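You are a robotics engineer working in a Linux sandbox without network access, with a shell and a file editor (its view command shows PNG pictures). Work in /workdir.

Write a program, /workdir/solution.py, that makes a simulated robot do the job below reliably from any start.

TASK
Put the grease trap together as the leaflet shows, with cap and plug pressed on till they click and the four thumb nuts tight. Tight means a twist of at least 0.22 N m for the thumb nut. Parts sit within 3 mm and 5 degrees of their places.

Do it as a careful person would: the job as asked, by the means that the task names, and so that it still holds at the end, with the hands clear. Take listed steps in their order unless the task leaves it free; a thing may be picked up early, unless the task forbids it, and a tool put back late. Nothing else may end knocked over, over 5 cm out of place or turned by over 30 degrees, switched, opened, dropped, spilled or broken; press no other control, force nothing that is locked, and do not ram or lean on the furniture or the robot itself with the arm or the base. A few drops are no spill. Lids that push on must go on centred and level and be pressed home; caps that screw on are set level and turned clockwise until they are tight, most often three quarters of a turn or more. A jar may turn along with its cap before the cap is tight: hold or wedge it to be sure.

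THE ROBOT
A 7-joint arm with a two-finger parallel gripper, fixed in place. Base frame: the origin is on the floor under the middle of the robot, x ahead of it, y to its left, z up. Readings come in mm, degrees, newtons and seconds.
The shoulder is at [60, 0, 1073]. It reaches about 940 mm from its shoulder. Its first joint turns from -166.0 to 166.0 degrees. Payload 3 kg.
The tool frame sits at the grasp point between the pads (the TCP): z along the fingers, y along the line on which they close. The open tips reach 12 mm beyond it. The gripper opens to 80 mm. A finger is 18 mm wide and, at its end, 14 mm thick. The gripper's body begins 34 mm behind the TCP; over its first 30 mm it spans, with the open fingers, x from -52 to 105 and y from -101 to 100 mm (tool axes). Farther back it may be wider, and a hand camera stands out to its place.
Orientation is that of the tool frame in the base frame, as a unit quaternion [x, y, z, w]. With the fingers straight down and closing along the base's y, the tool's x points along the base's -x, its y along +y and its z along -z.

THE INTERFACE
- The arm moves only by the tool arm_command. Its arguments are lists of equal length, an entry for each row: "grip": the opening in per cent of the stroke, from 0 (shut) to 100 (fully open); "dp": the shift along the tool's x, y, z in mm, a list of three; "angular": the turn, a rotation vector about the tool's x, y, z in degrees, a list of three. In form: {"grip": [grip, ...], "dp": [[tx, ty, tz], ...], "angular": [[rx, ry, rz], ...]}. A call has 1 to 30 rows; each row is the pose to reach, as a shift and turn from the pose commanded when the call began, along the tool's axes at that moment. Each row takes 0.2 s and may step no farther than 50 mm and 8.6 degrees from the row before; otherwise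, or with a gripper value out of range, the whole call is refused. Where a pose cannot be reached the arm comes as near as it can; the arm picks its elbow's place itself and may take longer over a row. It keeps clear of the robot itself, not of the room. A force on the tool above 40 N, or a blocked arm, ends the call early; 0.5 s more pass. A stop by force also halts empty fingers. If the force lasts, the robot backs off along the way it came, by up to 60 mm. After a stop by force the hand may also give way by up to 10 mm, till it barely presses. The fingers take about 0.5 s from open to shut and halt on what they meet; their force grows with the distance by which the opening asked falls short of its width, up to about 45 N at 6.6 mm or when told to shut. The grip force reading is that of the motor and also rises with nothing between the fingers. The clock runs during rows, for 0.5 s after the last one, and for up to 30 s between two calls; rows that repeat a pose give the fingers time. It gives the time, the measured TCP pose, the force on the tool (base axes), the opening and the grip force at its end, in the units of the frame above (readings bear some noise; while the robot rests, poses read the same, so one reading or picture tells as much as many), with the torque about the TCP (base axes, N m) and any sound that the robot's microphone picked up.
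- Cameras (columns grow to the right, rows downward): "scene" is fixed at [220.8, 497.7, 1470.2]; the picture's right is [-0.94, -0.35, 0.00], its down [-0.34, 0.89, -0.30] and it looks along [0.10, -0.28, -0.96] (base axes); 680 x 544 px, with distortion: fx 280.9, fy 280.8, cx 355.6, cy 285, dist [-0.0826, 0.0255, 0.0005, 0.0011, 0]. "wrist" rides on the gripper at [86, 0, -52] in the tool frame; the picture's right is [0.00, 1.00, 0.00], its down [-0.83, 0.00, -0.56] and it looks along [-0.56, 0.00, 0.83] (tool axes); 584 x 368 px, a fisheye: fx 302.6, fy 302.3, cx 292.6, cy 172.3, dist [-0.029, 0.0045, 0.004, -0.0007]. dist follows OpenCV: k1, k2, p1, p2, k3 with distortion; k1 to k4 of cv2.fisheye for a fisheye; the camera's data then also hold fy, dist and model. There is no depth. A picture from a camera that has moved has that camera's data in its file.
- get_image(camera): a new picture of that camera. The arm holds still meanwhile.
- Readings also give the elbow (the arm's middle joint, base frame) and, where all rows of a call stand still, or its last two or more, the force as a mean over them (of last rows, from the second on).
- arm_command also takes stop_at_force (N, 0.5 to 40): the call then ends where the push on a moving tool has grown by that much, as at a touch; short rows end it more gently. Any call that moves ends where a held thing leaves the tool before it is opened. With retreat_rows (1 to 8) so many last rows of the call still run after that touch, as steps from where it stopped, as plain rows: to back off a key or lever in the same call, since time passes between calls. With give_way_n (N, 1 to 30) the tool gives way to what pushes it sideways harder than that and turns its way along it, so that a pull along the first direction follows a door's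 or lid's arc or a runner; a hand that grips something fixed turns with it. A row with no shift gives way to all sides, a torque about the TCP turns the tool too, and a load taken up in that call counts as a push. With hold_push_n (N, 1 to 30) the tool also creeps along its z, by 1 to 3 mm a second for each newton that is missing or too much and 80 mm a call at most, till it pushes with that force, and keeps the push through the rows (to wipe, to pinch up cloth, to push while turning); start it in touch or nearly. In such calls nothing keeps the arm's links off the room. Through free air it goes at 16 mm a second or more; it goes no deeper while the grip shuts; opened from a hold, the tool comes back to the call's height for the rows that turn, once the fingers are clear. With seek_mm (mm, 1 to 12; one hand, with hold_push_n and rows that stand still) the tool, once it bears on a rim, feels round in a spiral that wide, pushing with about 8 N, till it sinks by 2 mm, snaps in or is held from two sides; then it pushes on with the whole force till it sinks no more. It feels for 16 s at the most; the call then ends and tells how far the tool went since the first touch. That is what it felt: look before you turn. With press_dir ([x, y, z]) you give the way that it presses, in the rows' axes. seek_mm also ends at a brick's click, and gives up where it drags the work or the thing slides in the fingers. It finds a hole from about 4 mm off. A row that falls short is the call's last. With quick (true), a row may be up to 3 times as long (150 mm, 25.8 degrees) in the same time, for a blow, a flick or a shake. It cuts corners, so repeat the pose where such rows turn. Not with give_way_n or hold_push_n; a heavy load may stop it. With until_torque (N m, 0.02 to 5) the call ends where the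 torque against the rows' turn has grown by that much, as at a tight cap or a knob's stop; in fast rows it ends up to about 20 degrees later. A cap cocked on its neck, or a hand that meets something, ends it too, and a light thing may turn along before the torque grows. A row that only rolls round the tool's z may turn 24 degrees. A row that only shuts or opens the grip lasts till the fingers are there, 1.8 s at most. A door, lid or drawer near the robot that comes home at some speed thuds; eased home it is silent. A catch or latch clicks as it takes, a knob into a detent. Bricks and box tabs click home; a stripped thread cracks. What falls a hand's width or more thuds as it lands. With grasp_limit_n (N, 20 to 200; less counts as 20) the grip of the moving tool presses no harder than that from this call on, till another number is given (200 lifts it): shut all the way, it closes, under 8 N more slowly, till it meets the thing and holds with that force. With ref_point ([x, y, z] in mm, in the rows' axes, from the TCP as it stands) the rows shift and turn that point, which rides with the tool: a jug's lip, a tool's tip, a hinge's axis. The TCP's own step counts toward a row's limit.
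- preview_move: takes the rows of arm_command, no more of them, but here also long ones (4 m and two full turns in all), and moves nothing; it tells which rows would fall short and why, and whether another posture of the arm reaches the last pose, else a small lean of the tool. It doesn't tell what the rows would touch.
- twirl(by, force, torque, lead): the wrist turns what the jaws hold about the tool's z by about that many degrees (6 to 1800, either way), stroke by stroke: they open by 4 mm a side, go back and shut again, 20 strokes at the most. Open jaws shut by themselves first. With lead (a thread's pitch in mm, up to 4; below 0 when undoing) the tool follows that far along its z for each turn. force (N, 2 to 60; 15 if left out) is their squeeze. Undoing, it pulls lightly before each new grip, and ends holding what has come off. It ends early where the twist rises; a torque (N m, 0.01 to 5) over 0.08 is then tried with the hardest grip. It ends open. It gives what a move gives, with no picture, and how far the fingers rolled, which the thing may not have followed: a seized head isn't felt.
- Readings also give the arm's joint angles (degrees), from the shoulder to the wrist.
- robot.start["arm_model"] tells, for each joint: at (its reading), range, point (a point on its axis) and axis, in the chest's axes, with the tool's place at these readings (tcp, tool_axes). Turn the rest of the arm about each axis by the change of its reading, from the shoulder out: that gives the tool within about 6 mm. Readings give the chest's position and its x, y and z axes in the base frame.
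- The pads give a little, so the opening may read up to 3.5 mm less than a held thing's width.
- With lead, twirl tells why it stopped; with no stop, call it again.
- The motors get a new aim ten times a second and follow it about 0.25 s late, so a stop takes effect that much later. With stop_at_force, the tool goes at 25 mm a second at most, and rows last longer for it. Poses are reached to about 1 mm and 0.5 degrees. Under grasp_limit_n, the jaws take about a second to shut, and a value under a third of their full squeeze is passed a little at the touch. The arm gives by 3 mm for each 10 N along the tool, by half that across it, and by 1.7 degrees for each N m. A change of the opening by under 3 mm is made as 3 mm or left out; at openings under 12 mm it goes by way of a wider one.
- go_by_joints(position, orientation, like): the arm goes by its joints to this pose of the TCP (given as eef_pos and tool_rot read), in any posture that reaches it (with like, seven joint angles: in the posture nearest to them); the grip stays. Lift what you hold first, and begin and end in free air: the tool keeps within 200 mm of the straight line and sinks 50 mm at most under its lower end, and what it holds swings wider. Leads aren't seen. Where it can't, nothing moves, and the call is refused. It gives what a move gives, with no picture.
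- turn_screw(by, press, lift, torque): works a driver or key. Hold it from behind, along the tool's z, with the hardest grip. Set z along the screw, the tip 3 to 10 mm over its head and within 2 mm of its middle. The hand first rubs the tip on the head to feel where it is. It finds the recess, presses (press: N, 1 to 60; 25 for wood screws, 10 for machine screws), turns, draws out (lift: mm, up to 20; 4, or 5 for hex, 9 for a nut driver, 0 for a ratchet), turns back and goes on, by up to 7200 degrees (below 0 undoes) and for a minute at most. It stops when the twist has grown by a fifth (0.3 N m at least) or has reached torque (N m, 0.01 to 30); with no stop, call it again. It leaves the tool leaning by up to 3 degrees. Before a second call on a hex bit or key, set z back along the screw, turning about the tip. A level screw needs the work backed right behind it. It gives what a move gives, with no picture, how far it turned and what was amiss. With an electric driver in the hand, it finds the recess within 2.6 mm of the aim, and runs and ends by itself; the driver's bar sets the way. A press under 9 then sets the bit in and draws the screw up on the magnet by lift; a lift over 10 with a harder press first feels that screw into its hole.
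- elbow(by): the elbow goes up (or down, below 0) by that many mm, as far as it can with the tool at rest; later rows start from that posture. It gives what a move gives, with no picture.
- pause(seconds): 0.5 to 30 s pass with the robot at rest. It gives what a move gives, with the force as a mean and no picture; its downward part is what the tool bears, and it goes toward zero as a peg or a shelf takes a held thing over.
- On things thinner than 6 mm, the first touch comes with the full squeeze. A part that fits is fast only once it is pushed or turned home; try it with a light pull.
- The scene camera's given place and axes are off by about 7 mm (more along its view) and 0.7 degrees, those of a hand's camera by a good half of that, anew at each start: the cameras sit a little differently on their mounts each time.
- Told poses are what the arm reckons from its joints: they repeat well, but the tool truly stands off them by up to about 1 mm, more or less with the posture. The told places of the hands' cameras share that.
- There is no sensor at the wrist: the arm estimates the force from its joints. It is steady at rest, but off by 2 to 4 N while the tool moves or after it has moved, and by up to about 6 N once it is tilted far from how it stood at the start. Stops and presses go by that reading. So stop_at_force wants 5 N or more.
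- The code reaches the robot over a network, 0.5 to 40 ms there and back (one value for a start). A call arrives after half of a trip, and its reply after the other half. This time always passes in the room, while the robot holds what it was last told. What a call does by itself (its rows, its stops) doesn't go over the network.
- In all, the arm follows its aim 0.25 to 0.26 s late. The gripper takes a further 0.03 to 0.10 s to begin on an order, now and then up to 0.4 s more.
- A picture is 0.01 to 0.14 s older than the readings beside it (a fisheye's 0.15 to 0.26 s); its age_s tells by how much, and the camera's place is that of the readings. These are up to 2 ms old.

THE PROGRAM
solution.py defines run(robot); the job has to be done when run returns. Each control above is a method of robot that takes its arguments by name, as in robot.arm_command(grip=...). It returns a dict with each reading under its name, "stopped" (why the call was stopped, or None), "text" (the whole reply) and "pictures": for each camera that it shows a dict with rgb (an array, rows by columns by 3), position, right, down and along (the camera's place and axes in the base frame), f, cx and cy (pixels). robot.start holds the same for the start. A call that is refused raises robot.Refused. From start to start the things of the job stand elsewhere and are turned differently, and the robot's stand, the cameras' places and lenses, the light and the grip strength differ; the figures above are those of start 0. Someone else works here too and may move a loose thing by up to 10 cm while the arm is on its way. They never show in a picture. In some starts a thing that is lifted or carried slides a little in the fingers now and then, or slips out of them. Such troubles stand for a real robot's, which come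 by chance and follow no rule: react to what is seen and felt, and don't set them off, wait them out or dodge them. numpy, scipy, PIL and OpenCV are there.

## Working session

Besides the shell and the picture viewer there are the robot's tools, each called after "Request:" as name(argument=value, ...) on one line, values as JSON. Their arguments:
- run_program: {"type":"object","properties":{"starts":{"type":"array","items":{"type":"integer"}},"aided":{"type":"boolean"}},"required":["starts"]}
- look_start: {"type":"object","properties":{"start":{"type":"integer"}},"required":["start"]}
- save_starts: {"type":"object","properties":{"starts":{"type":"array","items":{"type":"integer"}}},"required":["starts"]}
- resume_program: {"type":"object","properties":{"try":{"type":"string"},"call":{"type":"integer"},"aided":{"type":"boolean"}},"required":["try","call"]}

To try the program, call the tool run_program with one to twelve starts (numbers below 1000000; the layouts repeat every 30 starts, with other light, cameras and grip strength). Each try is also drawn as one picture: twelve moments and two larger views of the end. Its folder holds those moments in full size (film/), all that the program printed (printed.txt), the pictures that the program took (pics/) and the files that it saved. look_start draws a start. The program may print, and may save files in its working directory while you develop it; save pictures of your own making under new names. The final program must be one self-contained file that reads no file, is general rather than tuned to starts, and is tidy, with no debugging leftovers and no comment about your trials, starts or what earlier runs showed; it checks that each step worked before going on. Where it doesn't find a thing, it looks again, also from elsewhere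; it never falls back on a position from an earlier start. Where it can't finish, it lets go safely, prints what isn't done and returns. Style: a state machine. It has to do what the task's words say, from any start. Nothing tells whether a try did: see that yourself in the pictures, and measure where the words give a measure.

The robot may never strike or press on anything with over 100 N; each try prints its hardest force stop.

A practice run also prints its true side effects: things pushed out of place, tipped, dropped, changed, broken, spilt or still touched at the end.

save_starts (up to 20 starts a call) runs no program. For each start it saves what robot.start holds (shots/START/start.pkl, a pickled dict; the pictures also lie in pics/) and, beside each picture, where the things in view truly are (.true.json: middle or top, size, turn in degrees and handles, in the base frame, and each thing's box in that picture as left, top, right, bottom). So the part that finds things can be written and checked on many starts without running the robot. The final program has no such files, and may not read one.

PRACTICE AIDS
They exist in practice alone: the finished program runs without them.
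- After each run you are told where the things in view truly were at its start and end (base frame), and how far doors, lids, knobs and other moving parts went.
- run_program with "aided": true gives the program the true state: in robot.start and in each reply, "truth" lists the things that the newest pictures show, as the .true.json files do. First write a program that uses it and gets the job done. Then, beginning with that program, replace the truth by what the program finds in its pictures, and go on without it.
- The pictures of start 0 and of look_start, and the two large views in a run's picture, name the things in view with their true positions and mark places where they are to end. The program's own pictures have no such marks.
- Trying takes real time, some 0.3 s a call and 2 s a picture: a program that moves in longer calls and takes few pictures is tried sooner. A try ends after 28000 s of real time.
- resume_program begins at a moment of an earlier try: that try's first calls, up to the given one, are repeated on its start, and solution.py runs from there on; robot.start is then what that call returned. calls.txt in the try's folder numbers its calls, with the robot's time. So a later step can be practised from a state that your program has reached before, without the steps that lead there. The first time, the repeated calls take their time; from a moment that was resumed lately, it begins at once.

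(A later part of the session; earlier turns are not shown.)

```bash
cd /workdir && cat src/e_plan.py
```

```text
# ---------------------------------------------------------------- the leaflet


@dataclass(eq=False)
class Step:
    kind: Kind
    seat: tuple              # where the part's foot belongs, in the trap's frame
    yaw: float = 0.0
    early: float = 0.0       # how far over its seat the part may stand before it is pressed or screwed home
    lean: float = 0.0        # how far it may be tilted on its way in
    tows: object = None      # the washer, if the pipe only serves to tow one
    thread: object = None    # how far a nut has been run down, once it is on its stud
    grasp: object = None     # how that nut was taken

    @property
    def hover(self):
        """How far over its seat the part is clear of the whole trap."""
        return STUD_Z + 19 - self.seat[2]

    def target(self, trap, yaw=0.0):
        return compose(trap, (np.array(self.seat, float), yawed(self.yaw + yaw)))


def leaflet(trap):
    """The steps in their order. The studs go crosswise, the farthest first, while there is most choice of parts."""
    studs = np.array(sorted(STUDS, key=lambda stud: -apart(carry(trap, (*stud, 0)), SHOULDER)))[[0, 3, 1, 2]]
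    return [Step(SCREEN, (-46.3, 0, FLOOR_Z), 90), Step(WEIR, (6.2, 0, FLOOR_Z), 90), Step(SCUM, (57.8, 0, FLOOR_Z), 90),
            Step(BASKET, (-92.7, 0, LEDGE_Z), 90, lean=6.0), Step(PIPE, (SOCKET[0], 0, FLOOR_Z), early=20.0),
            Step(CAP, (SOCKET[0], 0, 117.5), early=3.0), Step(LID, (0, 0, LID_Z)), Step(PLUG, (PLUG_X, 0, 151.3), early=1.2),
            *[Step(WASHER, (*stud, 157.0)) for stud in studs], *[Step(NUT, (*stud, 166.0), early=7.3) for stud in studs]]


# ---------------------------------------------------------------- where the loose things are


SURE = 0.35                  # the belief at which a thing counts as found


@dataclass(eq=False)
class Thing:
    kind: Kind
    pose: tuple
    belief: float = 0.0      # grows with each sighting, fades when it should have been seen
    distance: float = 1e4    # from the camera when its pose was measured
    visits: int = 0
    failed: list = field(default_factory=list)    # the hand's poses in grasps that came to nothing

    @property
    def middle(self):
        return middle_of(self.kind, self.pose)

    @property
    def fallen(self):
        return tilt(self.pose) > FALLEN

    @property
    def level(self):
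        """The height of what it rests on."""
        return (ON_LID if self.middle[2] > ON_LID else TABLE) if self.fallen else self.pose[0][2]

    def covers(self, points, margin=1.0):
        return np.all(np.abs(carry(inverse(self.pose), points)[..., :2]) < self.kind.extent[1, :2] + margin, axis=-1)

    def confirm(self, views, astray):
        """Measures its pose in pictures from several sides, upright unless it is astray; False if they don't show it."""
        kind = self.kind
        fit = fit_part(kind, views, standing(*self.middle[:2], z=self.level) if self.fallen else self.pose, 6.0)
        if astray and kind.tilts and fit.support < 0.9:
            lying = fit_fallen(kind, views, self.middle, bearing(self.pose[1][:, 2]), self.level)
            fit = lying if lying.support > max(fit.support + 0.05, 0.55) else fit
            leaning = fit_part(kind, views, fit.pose, 3.0, 4.0, 12.0, (7, 5, 4, 2.5))
            sunk = carry(leaning.pose, kind.body)[:, 2].min() < self.level - 4
            fit = leaning if leaning.support > max(fit.support + 0.15, 0.75) and not sunk else fit
        if astray and kind.period and (fit.support < 0.7 or tilt(self.pose) > 0.1):
            leaning = fit_askew(kind, views, self.pose)
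            fit = leaning if tilt(leaning.pose) < FALLEN and leaning.support > fit.support + 0.05 else fit
        self.visits += 1
        if fit.support < 0.5 or fit.shown < 0.3:
            self.belief *= 0.2
            return False
        self.pose, self.belief, self.distance = fit.pose, 1.5, 400.0
        return True


@dataclass
class Bench:
    trap: tuple = None
    things: list = field(default_factory=list)
    done: list = field(default_factory=list)      # the steps whose parts are fitted
    astray: set = field(default_factory=set)      # the kinds that may have fallen over, or onto the lid
    vacant: list = field(default_factory=list)    # things as they stood before they were taken
    last_foot: np.ndarray = None                  # where the foot was of the part that left the hand last

    def wanted(self, kind):
        return kind.count - sum(step.kind is kind for step in self.done)

    def ranked(self, kind):
        return sorted((thing for thing in self.things if thing.kind is kind), key=lambda thing: -thing.belief)

    def found(self, kind):
        return [thing for thing in self.ranked(kind)[:self.wanted(kind)] if thing.belief > SURE]

    def assembly(self):
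        return np.vstack([carry(self.trap, TRAP.body), *(carry(step.target(self.trap), step.kind.body) for step in self.done)])

    def obstacles(self, but=None):
        """Points on all that is in the way, or in the way of taking this thing."""
        loose = [carry(thing.pose, thing.kind.body) for kind in PARTS for thing in self.found(kind) if thing is not but]
        rack = [carry(thing.pose, RACK) for thing in self.vacant + self.things if thing.kind in PLATES and thing.belief > SURE]
        points = np.vstack([self.assembly(), *loose, *([] if but and but.kind in PLATES else rack)])
        return points[(points[:, 2] > but.level + 1) & ~but.covers(points)] if but in self.things else points

    def hides(self, eye, point):
        """Whether the trap stands between the eye and a point on the bench."""
        heights = np.linspace(point[2], max(ON_LID, point[2]), 8)[:, None]
        sight = carry(inverse(self.trap), point + (eye - point) * (heights - point[2]) / (eye[2] - point[2]))
        return bool(np.all(np.abs(sight[1:, :2]) < (RIM_X + 10, RIM_Y + 10), axis=1).any()
                    or not self.wanted(LID) and np.all(np.abs(sight[-1, :2]) < (LID_X + 10, LID_Y + 10)))

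    def in_sight(self, view, thing):
        top = thing.middle + UP * thing.kind.height / 2
        way, length = unit(top - view.eye), np.linalg.norm(top - view.eye)
        if way[2] > -0.6 or not view.shows(view.project(carry(thing.pose, thing.kind.body))).all():
            return False
        offset = self.obstacles(thing) - view.eye
        return not np.any((offset @ way < length) & (np.linalg.norm(np.cross(offset, way), axis=1) < 20))

    def possible(self, thing):
        """Whether a loose thing can be where it seems to be."""
        offset = np.abs(carry(inverse(self.trap), thing.middle)[:2])
        if thing.level > ON_LID - 5:
            seats = [step.target(self.trap)[0] for step in self.done if step.kind is thing.kind]
            return np.all(offset < (LID_X, LID_Y)) and all(apart(seat, thing.middle) > 15 for seat in seats)
        hosts = [host for kind in (LID, BASKET) for host in self.found(kind) if host is not thing]
        if thing.kind not in PLATES and any(place.covers(thing.middle, 20) for place in self.vacant if place.kind in PLATES):
            return False
        return np.any(offset > (RIM_X, RIM_Y)) and not any(host.belief > 1 and host.covers(thing.middle) for host in hosts)

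    def note(self, view):
        """Takes in what a picture shows of the parts that are still wanted."""
        for kind in filter(self.wanted, PARTS):
            astray, seen = kind in self.astray, []
            levels = [kind.foot] + [ON_LID] * (astray and not self.wanted(LID))
            for pose, score in [sighting for z in levels for sighting in sightings(kind, view, z, fallen=astray)]:
                new = Thing(kind, pose)
                same = [t for t in self.ranked(kind) if np.linalg.norm(t.middle - new.middle) < max(14, kind.size / 3)]
                thing = same[0] if same else new
                self.things += [] if same else [thing]
                thing.belief = min(thing.belief + score - 0.25, 1.5)
                distance = np.linalg.norm(pose[0] - view.eye) / score
                if distance < 1.3 * thing.distance:
                    thing.pose, thing.distance = pose, distance
                seen.append(thing)
            for thing in self.ranked(kind):
                if thing not in seen and self.in_sight(view, thing):
                    thing.belief = 0.5 * thing.belief - 0.05
        self.things = [thing for thing in self.things if thing.belief > 0 and self.possible(thing)]

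    def taken(self, thing):
        self.things = [other for other in self.things if np.linalg.norm(other.middle - thing.middle) > 20]
        if thing.level == thing.kind.foot and not thing.fallen:
            self.vacant.append(replace(thing))


# ---------------------------------------------------------------- planning grasps

ROOMY = 12.0                 # clearance beyond which more is no better
OVER_ALL = TABLE + 205.0     # nothing of the job reaches this high
HOVER = 50.0                 # over a grasp, for the last look
HOPELESS, DETOUR = 300.0, 40.0    # costs: of what can't be done, and of setting a part down on the way
SPINS = np.arange(-95.0, 190.0, 5.0)
JAW_PLAY = 12.0              # how much wider than a part the jaws open for it


def hand_boxes(gap):
    """The gripper, the way that its jaws shut and its camera as boxes (low corner, high corner) in the tool's frame."""
    boxes = [((-26, -103, -126), (26, 103, -34)), ((-52, -19, -98), (105, 19, -39)), ((-33, -35, -110), (33, 35, -45)),
             ((-45, -45, -200), (45, 45, -105)), ((-26, -92, -150), (26, 0, -126))]
    inner = max(gap - JAW_PLAY, 0.0) / 2
    for thick, back, front in ((15, -4, 12), (21, -20, -4), (27, -34, -20)):
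        boxes += [((-10, inner, back), (10, gap / 2 + thick, front)), ((-10, -gap / 2 - thick, back), (10, -inner, front))]
    return np.array(boxes, float)


BODY_CORNERS = np.vstack([corners(*box) for box in hand_boxes(0)[:2]])


def box_distance(boxes, pose, points):
    """How far the nearest point is from boxes that stand at a pose; below zero if it is inside."""
    local = carry(inverse(pose), points).T
    beyond = np.abs(local[:, None] - boxes.mean(1).T[..., None]) - np.ptp(boxes, axis=1).T[..., None] / 2
    deepest = beyond.max(0).min(initial=ROOMY)
    return deepest if deepest < 0 else np.sqrt((np.maximum(beyond, 0) ** 2).sum(0).min(initial=ROOMY ** 2))


def forearm_distance(pose, points):
    """How far the nearest point is from the wrist and the forearm, which stands out to its left."""
    down = pose[1][:, 2]
    back = pose[0] - WRIST_BACK * down
    left = unit(np.cross(down, SHOULDER - back))
    inward = np.cross(left, down)
    wrist = back + WRIST_SIDE * inward
    span = np.linalg.norm(SHOULDER - wrist)
    rise = np.degrees(np.arccos(min((FOREARM ** 2 + span ** 2 - UPPER_ARM ** 2) / (2 * FOREARM * span), 1.0))) + 10
    forearm = turn(left * rise) @ unit(SHOULDER - wrist)
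    offset = points[points[:, 2] > min(back[2], wrist[2]) - 110] - wrist
    beside, least = offset @ left, ROOMY
    flat = offset - beside[:, None] * left
    for way, length, right_end, left_end in ((forearm, 200, 20, 138), (-inward, WRIST_SIDE, -56, 56)):
        radial = np.linalg.norm(flat - np.clip(flat @ way, 0, length)[:, None] * way, axis=1) - 54
        beyond = np.array([radial, np.maximum(right_end - beside, beside - left_end)])
        least = np.where(beyond.max(0) < 0, beyond.max(0), np.hypot(*np.maximum(beyond, 0))).min(initial=least)
    tube = offset - np.clip(offset @ forearm, 120, 380)[:, None] * forearm
    return min(least, np.linalg.norm(tube, axis=1).min(initial=1e3) - 60)


def clearance(poses, gap, points, kind=None, held=None, floor=TABLE):
    """The least distance between the points and the hand, the wrist and what is held, over these poses."""
    boxes = hand_boxes(gap)
    least = min(ROOMY, carry(poses[0], BODY_CORNERS)[:, 2].min() - floor)
    spread = np.hypot(*(points - poses[0][0]).T[:2])
    for pose in poses:
        drift = apart(pose[0], poses[0][0])
        if held:
            part = compose(pose, held)
            near = points[(spread < drift + kind.size + 70) & (points[:, 2] > part[0][2] - 40)]
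            least = min(least, box_distance(kind.extent[None], part, near))
        near = points[(spread < drift + 190) & (points[:, 2] > pose[0][2] - 30)]
        least = min(least, box_distance(boxes, pose, near))
        least = min(least, forearm_distance(pose, points))
        if least < -8:
            break
    return least


def crowding(room):
    return (ROOMY - room) ** 2 / 8 + (60.0 if room < 1.5 else 0.0)


def strain(pose):
    """A cost for standing at the end of the arm's reach or of the wrist's turn."""
    if not in_reach(pose):
        return HOPELESS
    spin = to_polar(pose)[3]
    return 0.3 * max(wrist_distance(pose) - 700, 0.0) + 0.01 * abs(spin - 10) + 0.5 * max(abs(spin - 45) - 145, 0.0)


@dataclass
class Grasp:
    thing: Thing
    turn: float              # the hand's heading, counted from the thing's x if it has one
    pitch: float = 0.0
    roll: float = 0.0
    offset: float = 0.0
    slant: float = 0.0       # 0 if the way in and out is upright, 1 if it runs along the fingers
    swerve: float = 0.0      # how much that way leads to the hand's left
    aside: bool = False      # the thing has to be set down and taken again before it can be fitted

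    def pose(self, aligned=False):
        """The hand's pose; aligned leaves out the roll, which the thing follows once it is gripped."""
        thing, kind, lean = self.thing, self.thing.kind, np.radians([self.pitch, self.roll])
        heading = self.turn + (bearing(thing.pose[1][:, 0]) if kind.period else 0.0)
        aim = carry(thing.pose, UP * (kind.waist if thing.fallen else kind.hold)) + yawed(heading)[:, 0] * self.offset
        dip = 12 * np.cos(lean).prod() + np.abs(np.sin(lean)) @ [9.0, (kind.width + JAW_PLAY) / 2 + 15]
        return (at_height(aim, max(aim[2], thing.level + (2.0 if thing.fallen else kind.floor) + dip)),
                hand_axes(heading, self.pitch, 0.0 if aligned else self.roll))

    def held(self):
        """The thing's pose in the tool's frame. The jaws take out a lean; a round thing counts as turned like the hand."""
        pose, kind = self.thing.pose, self.thing.kind
        if not self.thing.fallen:
            length = pose[1][:, 0] if kind.period else yawed(self.turn)[:, 0]
            across = unit(np.cross(UP, length))
            axes = np.column_stack([length, across, np.cross(length, across)])
            pose = carry(pose, UP * kind.hold) - axes[:, 2] * kind.hold, axes
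        return compose(inverse(self.pose(aligned=True)), pose)

    def way_out(self, low=0.0, high=None):
        """The hand's poses from one height over the grasp to another, by default till all is cleared."""
        place, axes = self.pose()
        high = max(OVER_ALL - self.thing.level, HOVER) if high is None else high
        drift = self.slant * (axes[:, 2] / axes[2, 2] - UP) + self.swerve * at_height(axes[:, 1], 0.0)
        return [drawn_in((place + UP * rise + drift * max(rise - 10, 0.0), axes))
                for rise in np.linspace(low, high, int((high - low) / 18) + 2)]

    def room(self, way, points):
        return clearance(way, self.thing.kind.width + JAW_PLAY, points, self.thing.kind, self.held(), self.thing.level)

    def righting(self):
        """The tilt that is left when the hand's pitch has brought the thing nearest to upright, and that pitch."""
        axis = yawed(-self.turn) @ self.thing.pose[1][:, 2]
        upright = self.pitch + np.degrees(np.arctan2(axis[0], axis[2]))
        pitches = range(-56, 47, 2) if self.thing.kind is PIPE else range(-46, 27, 2)
        return min((abs(wrap(upright - pitch)), pitch) for pitch in pitches)


def hand_at(step, trap, held, yaw, over=0.0):
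    """The hand's pose when the part is so far over its seat, tilted no more than the arm's length asks for."""
    place, axes = shifted(step.target(trap, yaw), UP * over)
    for lean in np.arange(0.0, step.lean + 0.1, 0.5):
        pose = compose((place, turn(-lean * yawed(azimuth(place))[:, 1]) @ axes), inverse(held))
        if wrist_distance(pose) < WRIST_FAR - 3:
            break
    return pose


def longest_run(flags):
    best, first = (0, 0), 0
    for k, flag in enumerate(flags):
        first = first if flag else k + 1
        best = max(best, (first, k + 1), key=lambda run: run[1] - run[0])
    return best


def plan_placing(step, bench, held, earlier=None):
    """The cost of setting a part that is held like this, and the turns about its seat to use, the first one first."""
    kind, seat, points = step.kind, step.target(bench.trap), bench.assembly()
    points = points[points[:, 2] > seat[0][2] + 1]
    yaws = np.arange(0, 360, kind.period) if kind.period else azimuth(seat[0]) + SPINS[::-1] - bearing(seat[1][:, 0])
    costs = np.zeros(len(yaws))
    for k, yaw in enumerate(yaws):
        way = [hand_at(step, bench.trap, held, yaw, step.early + over) for over in (0, 15, 30)]
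        cost = max(strain(way[0]), strain(hand_at(step, bench.trap, held, yaw, step.hover)))
        costs[k] = cost + crowding(clearance(way, kind.width + JAW_PLAY, points)) if cost < HOPELESS else cost
    if kind is not NUT:
        best = np.argmin(costs + (0.0 if earlier is None else 0.1 * np.abs(wrap(yaws - earlier))))
        return costs[best], yaws[[best]]
    first, last = longest_run(costs < 40)
    return (np.mean(costs[first:last]) + 300 / (last - first), yaws[first:last]) if last - first > 10 else (HOPELESS, yaws)


def turns_for(thing):
    """The headings of the hand that a thing's shape leaves open."""
    if thing.kind.period:
        return 0.0, 180.0
    if thing.fallen and tilt(thing.pose) < 150:
        return bearing(thing.pose[1][:, 2]) + np.array([0.0, 180.0])
    return azimuth(thing.pose[0]) + np.arange(-100, 201, 10)


def best_grasp(bench, things, leans, further_cost):
    """The cheapest of the grasps with these leans, (cost, pitch, roll, offset), and a clear way; or None."""
    least, best = HOPELESS, None
    obstacles = {thing: bench.obstacles(thing) for thing in things}
    for lean_cost, *lean in sorted(leans):
        for thing in things if lean_cost < least else []:
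            for cost, turn_ in sorted((lean_cost + strain(Grasp(thing, t, *lean).pose()), t) for t in turns_for(thing)):
                grasp = Grasp(thing, turn_, *lean)
                if cost >= least:
                    break
                cost += further_cost(grasp) + 10 * max(1.0 - thing.belief, 0.0)
                cost += 25 * sum(angle_between(grasp.pose(), pose) < 15 for pose in thing.failed)
                bound = cost + crowding(grasp.room([grasp.pose()], obstacles[thing])) if cost < least else cost
                for slant, swerve in [(s, w) for w in (0, 0.3, -0.3) for s in ((0, 1) if any(lean[:2]) else (0,))]:
                    grasp = Grasp(thing, turn_, *lean, slant, swerve)
                    way = grasp.way_out() if bound < least - 0.5 else []
                    if way and all(wrist_distance(pose) >= WRIST_NEAR for pose in way):
                        total = cost + crowding(grasp.room(way, obstacles[thing])) + 10 * abs(swerve)
                        least, best = (total, grasp) if total < least else (least, best)
    return best


def plan_grasp(step, bench, things):
    """The best way to take one of these things so that it can be set in its place, if need be by way of the bench."""
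    kind, known = step.kind, {}
    if things[0].fallen:
        return plan_righting(bench, things[0])

    def placing_cost(grasp):
        key = grasp.pitch, grasp.roll, grasp.offset, grasp.turn if kind.period else 0
        if key not in known:
            own_room = box_distance(hand_boxes(0)[:2], inverse(grasp.held()), kind.body)
            height = grasp.pose()[0][2] - grasp.thing.level
            overlap = kind.height + 12 - height - kind.width / 2 * abs(np.sin(np.radians(grasp.roll)))
            askew = grasp.roll and not kind.period
            cost = HOPELESS if askew else plan_placing(step, bench, grasp.held())[0]
            aside = not kind.period and cost > DETOUR
            known[key] = crowding(own_room) + (HOPELESS if grasp.roll and overlap < 5 else DETOUR if aside else cost), aside
        return known[key]

    offsets = np.linspace(-kind.leeway, kind.leeway, 7) if kind.leeway else [0.0]
    leans = [(0.5 * abs(p) + 1.5 * abs(r) + 6 * abs(o) / max(kind.leeway, 1), p, r, o)
             for p in range(-44, 45 if step.tows else 29, 4) for r in range(-18, 19, 3) for o in offsets]
    best = best_grasp(bench, [t for t in things if not t.fallen], leans, lambda grasp: placing_cost(grasp)[0])
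    return best and replace(best, aside=placing_cost(best)[1])


def plan_righting(bench, thing):
    """The grasp across a fallen part that lets the hand turn it farthest towards upright."""
    if thing.kind is PIPE and bench.last_foot is not None:    # its ends look alike, but it topples away from its foot
        flipped = compose(thing.pose, (UP * PIPE.height, turn([0, 180, 0])))
        thing.pose = min(thing.pose, flipped, key=lambda pose: apart(pose[0], bench.last_foot))
    leans = [(0.1 * abs(p) + 1.5 * abs(r), p, r, 0.0) for p in range(-46, 27, 4) for r in (0, -6, 6)]
    best = best_grasp(bench, [thing], leans, lambda grasp: grasp.righting()[0] + 0.1 * abs(grasp.righting()[1]))
    return best and replace(best, aside=True)


def narrowness(place, points):
    """A cost for using a place that has come free; those of the large parts lie well within the bench."""
    point = place.pose[0]
    return (crowding(min(np.hypot(*(points - point).T[:2]).min() / 10, ROOMY)) + 6.0 * (place.kind.size < 50)
            + strain((point + UP * 15, hand_axes(azimuth(point)))) / 10)


def plan_set_down(bench, grasp):
    """Where to put down what is held: a round part on the roomiest place that has come free, others where they were."""
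    kind, points = grasp.thing.kind, bench.obstacles()
    if kind.period:
        return grasp
    costs = {Thing(kind, standing(*place.pose[0][:2]), 1.0, failed=place.failed): narrowness(place, points)
             for place in bench.vacant if place.kind not in PLATES}
    pitch = grasp.righting()[1] if grasp.thing.fallen else grasp.pitch
    return best_grasp(bench, list(costs), [(0.0, pitch, 0.0, 0.0)], lambda other: costs[other.thing]) or grasp


def awkwardness(bench, washer):
    """A cost for taking this washer once the lid is on."""
    later = replace(bench, done=leaflet(bench.trap)[:-2 * len(STUDS)], things=bench.things + [washer])
    grasp = best_grasp(later, [washer], [(0.1 * abs(p), p, 0.0, 0.0) for p in (0, 8, 16)], lambda grasp: 0.0)
    return crowding(grasp.room(grasp.way_out(), later.obstacles(washer))) + 0.1 * abs(grasp.pitch) if grasp else HOPELESS


def plan_towing(bench, washer, hand, held):
    """The hand's poses while the pipe draws a washer, in a line or a bow, to a place where it will be easy to take."""
    (start, axes), points = compose(hand, held), bench.obstacles(washer)
    least, best = HOPELESS, [hand]
    for length in range(40, 270, 20):
        for shift in [yawed(azimuth(start) + way)[:, 0] * length for way in range(90, 271, 6)]:
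            options = []
            for spin, bow in [(s, b) for s in (0, 20, -20) for b in (0, 0.2, -0.2)]:
                poses = [compose((start + shift * share + np.cross(UP, shift) * bow * np.sin(np.pi * share),
                                  yawed(spin * share) @ axes), inverse(held)) for share in np.linspace(0, 1, length // 15 + 1)]
                cost = length / 40 + 5 * abs(bow) + max(map(strain, poses))
                room = clearance(poses[::-1], PIPE.width, points, PIPE, held) if cost < least else 0.0
                options.append((cost + crowding(room), poses))
            cost, poses = min(options, key=lambda option: option[0])
            if cost < min(least, 25):
                cost += awkwardness(bench, Thing(WASHER, standing(*(start + shift)[:2]), 1.5))
                least, best = (cost, poses) if cost < least else (least, best)
    return best


def plan_press(step, bench, gap):
    """The hand's pose when its finger tips rest on the part and that is home."""
    top = step.target(bench.trap)[0] + UP * step.kind.height
    points = bench.assembly()
    options = []
    for pitch in (0.0, 4.0, 8.0, 12.0):
        for spin in SPINS[::2]:
            axes = hand_axes(azimuth(top) + spin, pitch)
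            pose = top - 12 * axes[:, 2] + UP * 9 * np.sin(np.radians(pitch)), axes
            options.append((pitch + strain(pose) + crowding(clearance([pose], gap, points)), pose))
    return min(options, key=lambda option: option[0])[1]


# ---------------------------------------------------------------- screwing a nut down

THREAD_PITCH = 1.25
LOOSE_RUN, SNUG_RUN = 1750.0, 2130.0    # degrees turned when a nut is well over its washer, and just on it
FULL_RUN = 2450.0            # by then it has to be down
TIGHT = 0.42                 # N m; well over the 0.22 asked for, as the torque is only estimated


class Thread:
    """Turns a held nut down its stud in strokes, between the first and the last of the given angles."""

    def __init__(self, arm, held, angles, seat_height):
        self.arm, self.held, self.seat_height = arm, held, seat_height
        self.first, self.last = angles[0], angles[-1]
        self.foot, self.angle = at_height(compose(arm.pose, held)[0], seat_height + 6.8), self.first
        self.turned, self.tight = 0.0, False
        self.offset = np.zeros(3)    # from where the stud is seen to where the arm feels it
        self.idle = [arm.twist]      # torque readings while the nut runs freely

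    def hand(self, angle):
        """The hand's pose at an angle about the stud; with the jaws shut it follows the thread."""
        fall = 0.0 if self.arm.gap else (self.angle - angle) * THREAD_PITCH / 360
        return compose((at_height(self.foot, max(self.foot[2] - fall, self.seat_height)), yawed(angle)), inverse(self.held))

    def swing(self, angle, step, **options):
        angles = np.linspace(self.angle, angle, int(np.ceil(abs(angle - self.angle) / step)) + 1)[1:]
        stopped = self.arm.send([self.hand(a) for a in (*angles, angle)], quick=step > 8, **options)
        if stopped:
            angle += wrap(bearing(compose(self.arm.pose, self.held)[1][:, 0]) - angle, -60.0 if angle < self.angle else -300.0)
        self.turned += 0.0 if self.arm.gap else self.angle - angle
        self.foot, self.angle = compose(self.hand(angle), self.held)[0], angle
        if not self.arm.gap and np.hypot(*self.arm.force[:2]) > 4:    # yields, or each stroke would push the trap along
            self.foot = self.foot + np.clip(0.1 * at_height(self.arm.force, 0.0), -1.5, 1.5)
        return stopped

    def regrip(self, angle):
        self.arm.grip(NUT.width + JAW_PLAY)
        self.swing(angle, 22.0)
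        self.arm.grip(0.0)

    def load(self):
        return self.arm.twist - np.median(self.idle)

    def stroke(self, most, step, torque):
        """Turns on by so much at most; tells whether the torque has stopped it."""
        if self.angle - self.last < 10:
            self.regrip(self.first)
        return bool(self.swing(max(self.angle - most, self.last), step, until_torque=torque))

    def run_down(self, total):
        """Turns the nut till it has gone round by so much; False if it hasn't taken the thread, or jams on it."""
        while self.turned < total - 10:
            if self.stroke(total - self.turned, 15.0 if self.turned else 8.0, 0.6):
                if self.proves_tight():
                    return self.turned > LOOSE_RUN - 400
            else:
                self.idle.append(self.arm.twist)
            if compose(self.arm.pose, self.held)[0][2] > self.seat_height + 9.4:
                return False
        return True

    def turn_on(self):
        """One round's share: brings a loose nut down on its washer, or turns a snug one tight."""
        if self.turned < SNUG_RUN - 10:
            return self.run_down(SNUG_RUN)
        while not self.tight and self.turned < FULL_RUN + 700:
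            felt = self.stroke(140.0, 5.0, 0.5) or self.load() > 0.2 or self.turned > FULL_RUN
            self.tight = felt and self.proves_tight()
        return self.tight

    def proves_tight(self):
        """Turns on in small steps till the torque is surely high enough, or the pads slip on a tight nut."""
        loads = []
        while len(loads) < 24:
            if self.angle - self.last < (3 if loads else 30):
                self.regrip(self.first)
            self.swing(self.angle - 3, 3.0)
            loads.append(self.load())
            if len(loads) >= 3 and np.mean(loads[-3:]) > TIGHT:
                return True
            if len(loads) == 5 and np.mean(loads) < 0.1:
                return False
        return np.convolve(loads, np.full(6, 1 / 6), "valid").max() > 0.33

    def undo(self):
        """Turns the nut back till a light pull lifts it; False if it stays on its stud."""
        while self.turned > -900:
            if self.first - self.angle < 10:
                self.regrip(self.last)
            self.swing(self.first, 8.0)
            if self.turned < 10 and self.arm.line(drawn_in(shifted(self.arm.aim, UP * 9)), 1.5, stop_at_force=6) in (None, SHORT):
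                return True
        return False
```

```bash
cd /workdir && ls tmp | head -80 && cat src/d_arm.py && cat dev/dlog.py && cat dev/mk.sh
```

```text
a.png
b.png
c_old.py
e.py
fallen.pk
lay.png
m0.png
m12.png
m18.png
m6.png
o.txt
o1.txt
p1a.txt
p1b.txt
p1c.txt
r1.txt
r2.txt
s136.py
solution_023.py
src_020
src_023
src_027
src_032
src_033
src_040
sv.py
t.py
t130.py
wheld.npy
x9.pkl

# ---------------------------------------------------------------- the arm

SHOULDER = np.array([60.0, 0.0, 1073.0])
FINGERS_DOWN = np.diag([-1.0, 1.0, -1.0])
UPPER_ARM, FOREARM = 326.6, 392.8
WRIST_BACK, WRIST_SIDE = 207.0, 88.0    # from the TCP to the point where the wrist joints cross
WRIST_NEAR, WRIST_FAR = 215.0, 716.5    # how far from the shoulder that point can be
SPIN_RANGE = (-113.0, 203.0)            # the hand's heading, counted from straight outwards
STROKE = 80.0
SHORT = "out of reach"                  # what a reply says of a row that fell short


def hand_axes(heading, pitch=0.0, roll=0.0):
    """Fingers down, the camera looking towards heading; pitch swings the tips that way, roll to its left."""
    return yawed(heading) @ turn([roll, 0, 0]) @ turn([0, -pitch, 0]) @ FINGERS_DOWN


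def azimuth(p):
    return bearing(p - SHOULDER)


def wrist_distance(pose):
    back = pose[0] - WRIST_BACK * pose[1][:, 2] - SHOULDER
    along = back @ pose[1][:, 2]
    return float(np.hypot(along, np.sqrt(max(back @ back - along ** 2, 0.0)) - WRIST_SIDE))


def to_polar(pose):
    """A pose as azimuth, radius, height, spin and lean, in which a straight line is a good way to go."""
    angle = azimuth(pose[0])
    axes = yawed(-angle) @ pose[1] @ FINGERS_DOWN
    hinge = np.cross(UP, axes[:, 2])
    size = np.linalg.norm(hinge)
    lean = hinge * np.degrees(np.arctan2(size, axes[2, 2])) / max(size, 1e-9)
    spin = wrap(bearing((turn(-lean) @ axes)[:, 0]), -135.0)
    return np.array([angle, apart(pose[0], SHOULDER), pose[0][2], spin, lean[0], lean[1]])


def from_polar(c):
    p = at_height(SHOULDER, c[2]) + yawed(c[0])[:, 0] * c[1]
    return p, yawed(c[0]) @ turn([c[4], c[5], 0.0]) @ yawed(c[3]) @ FINGERS_DOWN


def in_reach(pose):
    """The nearer the wrist, the steeper the forearm, and the less the fingers can lean outwards."""
    distance, (spin, _, inwards) = wrist_distance(pose), to_polar(pose)[3:]
    return WRIST_NEAR <= distance <= WRIST_FAR and SPIN_RANGE[0] <= spin <= SPIN_RANGE[1] and inwards >= 10 - distance / 8


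def drawn_in(pose, limit=WRIST_FAR):
    """The pose, brought just as much nearer to the robot as the arm's length asks for."""
    for _ in range(6):
        excess = wrist_distance(pose) - limit
        if excess <= 0:
            break
        pose = shifted(pose, -yawed(azimuth(pose[0]))[:, 0] * (excess + 0.05))
    return pose


def in_steps(way, step, step_angle):
    """Poses along way(0..1), easing in and out, no farther apart than the steps."""
    for count in range(1, 400):
        share = np.arange(count + 1) / count
        if count > 3:
            share = 0.4 * share + 0.3 * (1 - np.cos(np.pi * share))
        poses = [way(s) for s in share]
        if all(np.linalg.norm(b[0] - a[0]) <= step and angle_between(a, b) <= step_angle for a, b in zip(poses, poses[1:])):
            break
    return poses[1:]


def straight(a, b, step=40.0, step_angle=8.0):
    swing = rotvec(a[1].T @ b[1])
    return in_steps(lambda s: (a[0] + (b[0] - a[0]) * s, a[1] @ turn(swing * s)), step, step_angle)


def round_the_robot(a, b, step=45.0):
    first, last = to_polar(a), to_polar(b)
    return in_steps(lambda s: drawn_in(from_polar(first + (last - first) * s)) if 0 < s < 1 else (b if s else a), step, 8.2)


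class Slipped(Exception):
    """What the jaws held has left them."""


class Arm:
    """Sends poses in the base frame as rows, and keeps track of the pose that is commanded."""

    def __init__(self, robot):
        self.robot = robot
        self.sounds = ""             # what the microphone has picked up
        self.gap = STROKE
        self.least_opening = 0.0     # shut jaws that read less have lost what they held
        self.read(robot.start)
        self.aim = self.pose

    def read(self, reply):
        self.reply = reply
        self.pose = np.array(reply["eef_pos"], float), Rotation.from_quat(reply["tool_rot"]).as_matrix()
        self.force, self.twist = np.array(reply["ft_force"], float), reply["wrist_torque"][2]
        self.opening = reply["opening"]
        self.sounds += str(reply.get("heard") or "")
        return reply

    def send(self, poses, **options):
        """Goes through the poses; tells why it didn't get to the last one, or None."""
        poses = straight(self.aim, poses[0], 48.0, 25.0 if options.get("quick") else 8.4) + poses[1:]
        for first in range(0, len(poses), 30):
            rows = poses[first:first + 30]
            origin, axes = self.aim
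            reply = self.read(self.robot.arm_command(
                grip=[100.0 * self.gap / STROKE] * len(rows),
                dp=[(axes.T @ (p - origin)).tolist() for p, _ in rows],
                angular=[rotvec(axes.T @ r).tolist() for _, r in rows], **options))
            stopped = reply["stopped"] or (SHORT if SHORT in reply["text"] else None)
            self.aim = self.pose if stopped or "hold_push_n" in options else rows[-1]
            if self.least_opening and not self.gap and (self.opening < self.least_opening or "left the tool" in str(stopped)):
                raise Slipped
            if stopped:
                return stopped
        return None

    def straighten(self, height):
        """Brings an elbow that has wandered off to a side back over the arm's line, at a height; tells if it did."""
        joints = self.reply["joint angles"]
        if abs(joints[2]) < 20:
            return False
        self.line(drawn_in(shifted(self.aim, UP * max(height - self.aim[0][2], 0.0))))
        angle, _, _, spin, _, _ = to_polar(self.aim)
        like = [angle, joints[1] * np.cos(np.radians(joints[2])), 0.0, joints[3], 0.0, joints[5], -spin]
        try:
            self.read(self.robot.go_by_joints(position=self.aim[0].tolist(), like=like,
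                                              orientation=Rotation.from_matrix(self.aim[1]).as_quat().tolist()))
        except self.robot.Refused:
            self.aim = self.pose
        return True

    def line(self, pose, step=40.0, **options):
        return self.send(straight(self.aim, pose, step), **options)

    def along(self, poses, step, **options):
        """Goes through the poses in rows no longer than the step."""
        rows = []
        for a, b in zip([self.aim] + poses, poses):
            swing = rotvec(a[1].T @ b[1])
            count = int(max(np.linalg.norm(b[0] - a[0]) / step, np.linalg.norm(swing) / 8.0)) + 1
            rows += [(a[0] + (b[0] - a[0]) * k / count, a[1] @ turn(swing * k / count)) for k in range(1, count + 1)]
        return self.send(rows + rows[-1:], **options)

    def grip(self, gap):
        self.gap = gap
        self.send([self.aim])

    def travel(self, pose, height, step=45.0):
        """Up to the height, round the robot, and down to the pose."""
        lift = drawn_in(shifted(self.aim, UP * max(height - self.aim[0][2], 0.0)))
        above = drawn_in(shifted(pose, UP * max(height - pose[0][2], 0.0)))
        poses = []
        for a, b, way in ((self.aim, lift, straight), (lift, above, round_the_robot), (above, pose, straight)):
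            if np.linalg.norm(a[0] - b[0]) > 0.2 or not np.allclose(a[1], b[1], atol=2e-3):
                poses += way(a, b, step)
        return self.send(poses + [pose] * 2)

# ---- development logging
import pickle,time,sys as _sys,traceback,builtins
np.set_printoptions(precision=1,suppress=True,linewidth=200)
_LOG=open('log.txt','w')
def print(*a): builtins.print(*a,file=_LOG,flush=True)
_KN=('time_s','eef_pos','tool_rot','ft_force','wrist_torque','opening','grasp_force','joint angles','elbow','chest position','chest axes','mean force','stops so far',"joints allow a turn about the tool's z of")
_G=dict(n=0,calls=0,state='',job=None)
_TEST={}
_read=Arm.read
def _read2(self,o):
    r=_read(self,o); _G['calls']+=1
    ex=[l[:150] for l in o['text'].split('\n') if l.split(':')[0] not in _KN and 'as much as was asked' not in l and not l.startswith('truth')]
    if ex: print('      >>',o['time_s'],self.pose[0],np.array(o['ft_force']),'open',o['opening'],ex)
    return r
Arm.read=_read2
def _look(self):
    o=self.robot.get_image(camera='wrist'); pic=o['pictures']['wrist']; a=self.arm; _G['n']+=1; _G['calls']+=1
    name=f"v{_G['n']:03d}_{_G['state']}"; P=dict(pic); P['rgb']=cv2.imencode('.png',pic['rgb'])[1]
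    pickle.dump(dict(pic=P,p=a.pose[0],quat=a.reply['tool_rot'],opening=a.opening,truth=o.get('truth'),mount=self.mount,trap=self.bench.trap,held=self.held,kind=self.kind.name if self.steps else None,seat=self.step.seat if self.steps else None,
        things=[(t.kind.name,t.pose,t.belief) for t in self.bench.things],vacant=[(t.kind.name,t.pose,t.belief) for t in self.bench.vacant],done=len(self.bench.done),astray=[k.name for k in self.bench.astray]),open(name+'.pkl','wb'))
    print('    look',name,a.pose[0],'spin %.0f'%to_polar(a.pose)[3],'err',a.pose[0]-a.aim[0],'q3',a.reply['joint angles'][2])
    if o.get('truth') and self.held:
        T=[t for t in o['truth'] if self.kind.name.split()[-1] in t['name'] and np.linalg.norm(np.array(t['centre'])-a.pose[0])<100]
        for t in T: print('      truth held',carry(inverse(compose(a.pose,self.held)),t['centre']),t['tilt'],t['name'])
    if o.get('truth') and self.steps and (self.kind in self.bench.astray or _G['state']=='gather') and not _G['state'] in ('search','bring'):
        for t in o['truth']:
            if ('washer' if _G['state']=='gather' else self.kind.name.split()[-1]) in t['name']: print('      truth',t['name'],t['centre'],'tilt',t['tilt'],'local',carry(inverse(self.bench.trap),t['centre']))
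    return View(pic,a.pose[0],a.opening,self.mount)
Job.look=_look
_fit=Fit.__init__
def _fit2(self,*a,**k):
    _fit(self,*a,**k); f=_sys._getframe(1); who=f.f_code.co_name
    if who in ('track_trap','measure_held','calibrate','inspect'): print('      fit',who,self.change[:6],'sup %.2f shown %.2f'%(self.support,self.shown),*([self.change[6:].round(2).tolist()] if self.mount is not None else []))
    elif who=='support_in': print('      view sup %.2f'%self.support)
Fit.__init__=_fit2
def _wrapfit(fn):
    def g(*a,**k):
        r=fn(*a,**k); who=_sys._getframe(1).f_code.co_name
        if who not in ('sightings','<genexpr>'): print('     ',fn.__name__,who,r.pose[0],'tilt %.0f'%tilt(r.pose),r.change[:6],'sup %.2f shown %.2f'%(r.support,r.shown))
        return r
    return g
fit_part=_wrapfit(fit_part); fit_fallen=_wrapfit(fit_fallen)
_note=Bench.note
def _note2(self,view):
    old={id(t):t.belief for t in self.things}; _note(self,view)
    print('      noted',*[f'{t.kind.name.split()[0][:4]}({t.pose[0][0]:.0f},{t.pose[0][1]:.0f}{"F"*t.fallen}{"L"*int(t.level>850)}){t.belief:.2f}' for t in self.things if t.belief!=old.get(id(t)) and max(t.belief,old.get(id(t),0))>.15])
Bench.note=_note2
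_swing=Thread.swing
def _swing2(self,angle,step,**o):
    r=_swing(self,angle,step,**o); a=self.arm
    print(f'      load {self.load():.2f} turned {self.turned:.0f} step {step:.0f} t {a.reply["time_s"]} F',np.array(a.reply['ft_force']),'open',a.opening,'d',compose(a.pose,self.held)[0]-self.foot,'da %.1f'%wrap(bearing(compose(a.pose,self.held)[1][:,0])-self.angle)); return r
Thread.swing=_swing2
_grip=Arm.grip
def _grip2(self,gap):
    _grip(self,gap)
    if _G['state']=='settle' and not gap: print('      feel',self.opening,'F',self.force,'head %.1f'%bearing(self.pose[1][:,1]),'aim %.1f'%bearing(self.aim[1][:,1]))
Arm.grip=_grip2
_SUM=[]
class _Rob:
    """practice only: lets go of a carried part at a random row, to try the recoveries"""
    def __init__(s,robot,job): s.r,s.job,s.fuse,s.left=robot,job,None,list(_TEST.get('drops',())); s.rng=np.random.default_rng(int(robot.start['pictures']['wrist']['rgb'].astype(int).sum())+_TEST.get('seed',0))
    def __getattr__(s,k): return getattr(s.r,k)
    def arm_command(s,**k):
        j=s.job; a=j.arm
        if j.steps and j.held and j.kind.name in s.left and _G['state'] in ('take','bring') and not j.step.tows and not k.get('stop_at_force') and not a.gap:
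            if s.fuse is None: s.fuse=int(s.rng.integers(3,21))
            n=len(k['dp'])
            if s.fuse<n or _G['state']=='bring':
                i=max(min(s.fuse,n-2),0); s.fuse=None; s.left.remove(j.kind.name); _SUM.append('FORCED:'+j.kind.name)
                m=min(i+4,n); g=100*(j.kind.width+8)/STROKE
                o=s.r.arm_command(grip=[0.0]*i+[g]*(m-i),dp=k['dp'][:m],angular=k['angular'][:m])
                a.read(o); a.aim=a.pose
                a.read(s.r.arm_command(grip=[0.0],dp=[[0,0,0]],angular=[[0,0,0]]))
                raise Slipped
            s.fuse-=n
        return s.r.arm_command(**k)
def _trim(self):
    if _TEST.get('only') and self.steps and not _G.get('trimmed'):
        _G['trimmed']=1; names=list(_TEST['only']); keep=[]
        for st in self.steps:
            if st.kind.name in names: names.remove(st.kind.name); keep.append(st)
        self.steps=keep
    if _TEST.get('only'): self.steps=[st for st in self.steps if not st.thread]
def _run(self):
    state=self.survey; t0=time.time()
    if _TEST: self.arm.robot=_Rob(self.robot,self)
    while state:
        try:
            _trim(self)
            if _G.get('trimmed') and not self.steps: state=self.finish
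            _G['state']=n=state.__name__; a=self.arm
            extra=''
            if n=='approach': g=self.grasp; extra=f"at {g.thing.pose[0]} tilt {tilt(g.thing.pose):.0f} pitch {g.pitch} roll {g.roll} off {g.offset:.0f} slant {g.slant} swerve {g.swerve} aside {g.aside} spin {to_polar(g.pose())[3]:.0f} room {g.room(g.way_out(),self.bench.obstacles(g.thing)):.0f}"
            if n in ('bring','set_down'): extra=f"held {self.held[0]} open {a.opening} F {np.array(a.reply['ft_force'])}"
            if n in ('release','screw','draw_out'): extra=f"over {self.over_seat():.1f} F {np.array(a.reply['ft_force'])} xy {carry(inverse(self.step.target(self.bench.trap)),compose(a.pose,self.held)[0])[:2]}"
            if n=='check': extra=f'sounds {a.sounds}'
            if n=='lost': extra=f'at {a.pose[0]} local {carry(inverse(self.bench.trap),a.pose[0])}'
            if n in ('set_down','lost','draw_out','back_off','search','retake','step_back','tow','leave') or n=='unscrew' or n=='tighten' and self.tries['turn it',self.step]>1: _SUM.append(n+':'+self.kind.name.split()[0])
            print(f"[{a.reply['time_s']:.0f}s c{_G['calls']} {time.time()-t0:.0f}r] {n} {self.kind.name if self.steps else ''} {extra}")
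            state=self.advance(state)
        except Exception as trouble:
            if not isinstance(trouble,Stuck): print(traceback.format_exc())
            self.give_up(trouble); state=None; _SUM.append('STUCK:'+repr(trouble))
            if len(self.steps)>1 and self.kind is not LID and sum('STUCK' in x for x in _SUM)<(6 if _TEST else 3):
                if self.step.tows or self.step.thread: self.steps.pop(0)
                else:
                    for _ in range(2 if self.kind is PIPE else 1): self.bench.done.append(self.steps.pop(0))
                self.held=self.yaws=None; self.arm.least_opening=0; state=self.tighten if self.step.thread else self.find
    builtins.print('SUMMARY',round(time.time()-t0),'r',self.arm.reply['time_s'],'s',' '.join(_SUM),'left',len(self.steps))
    print('SUMMARY',round(time.time()-t0),'r',self.arm.reply['time_s'],'s',' '.join(_SUM),'left',len(self.steps))
Job.run=_run
_attempt=Job.attempt
def _attempt2(self,what,limit):
    if _TEST.get('quick'): limit={'search for it':1,'find it':9}.get(what,limit)
    return _attempt(self,what,limit)
Job.attempt=_attempt2
cd /workdir; cat src/[a-f]*.py > final.py; cat final.py dev/dlog.py > solution.py; python3 -c "import ast;ast.parse(open('solution.py').read())"; python3 -m pyflakes final.py 2>/dev/null
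```

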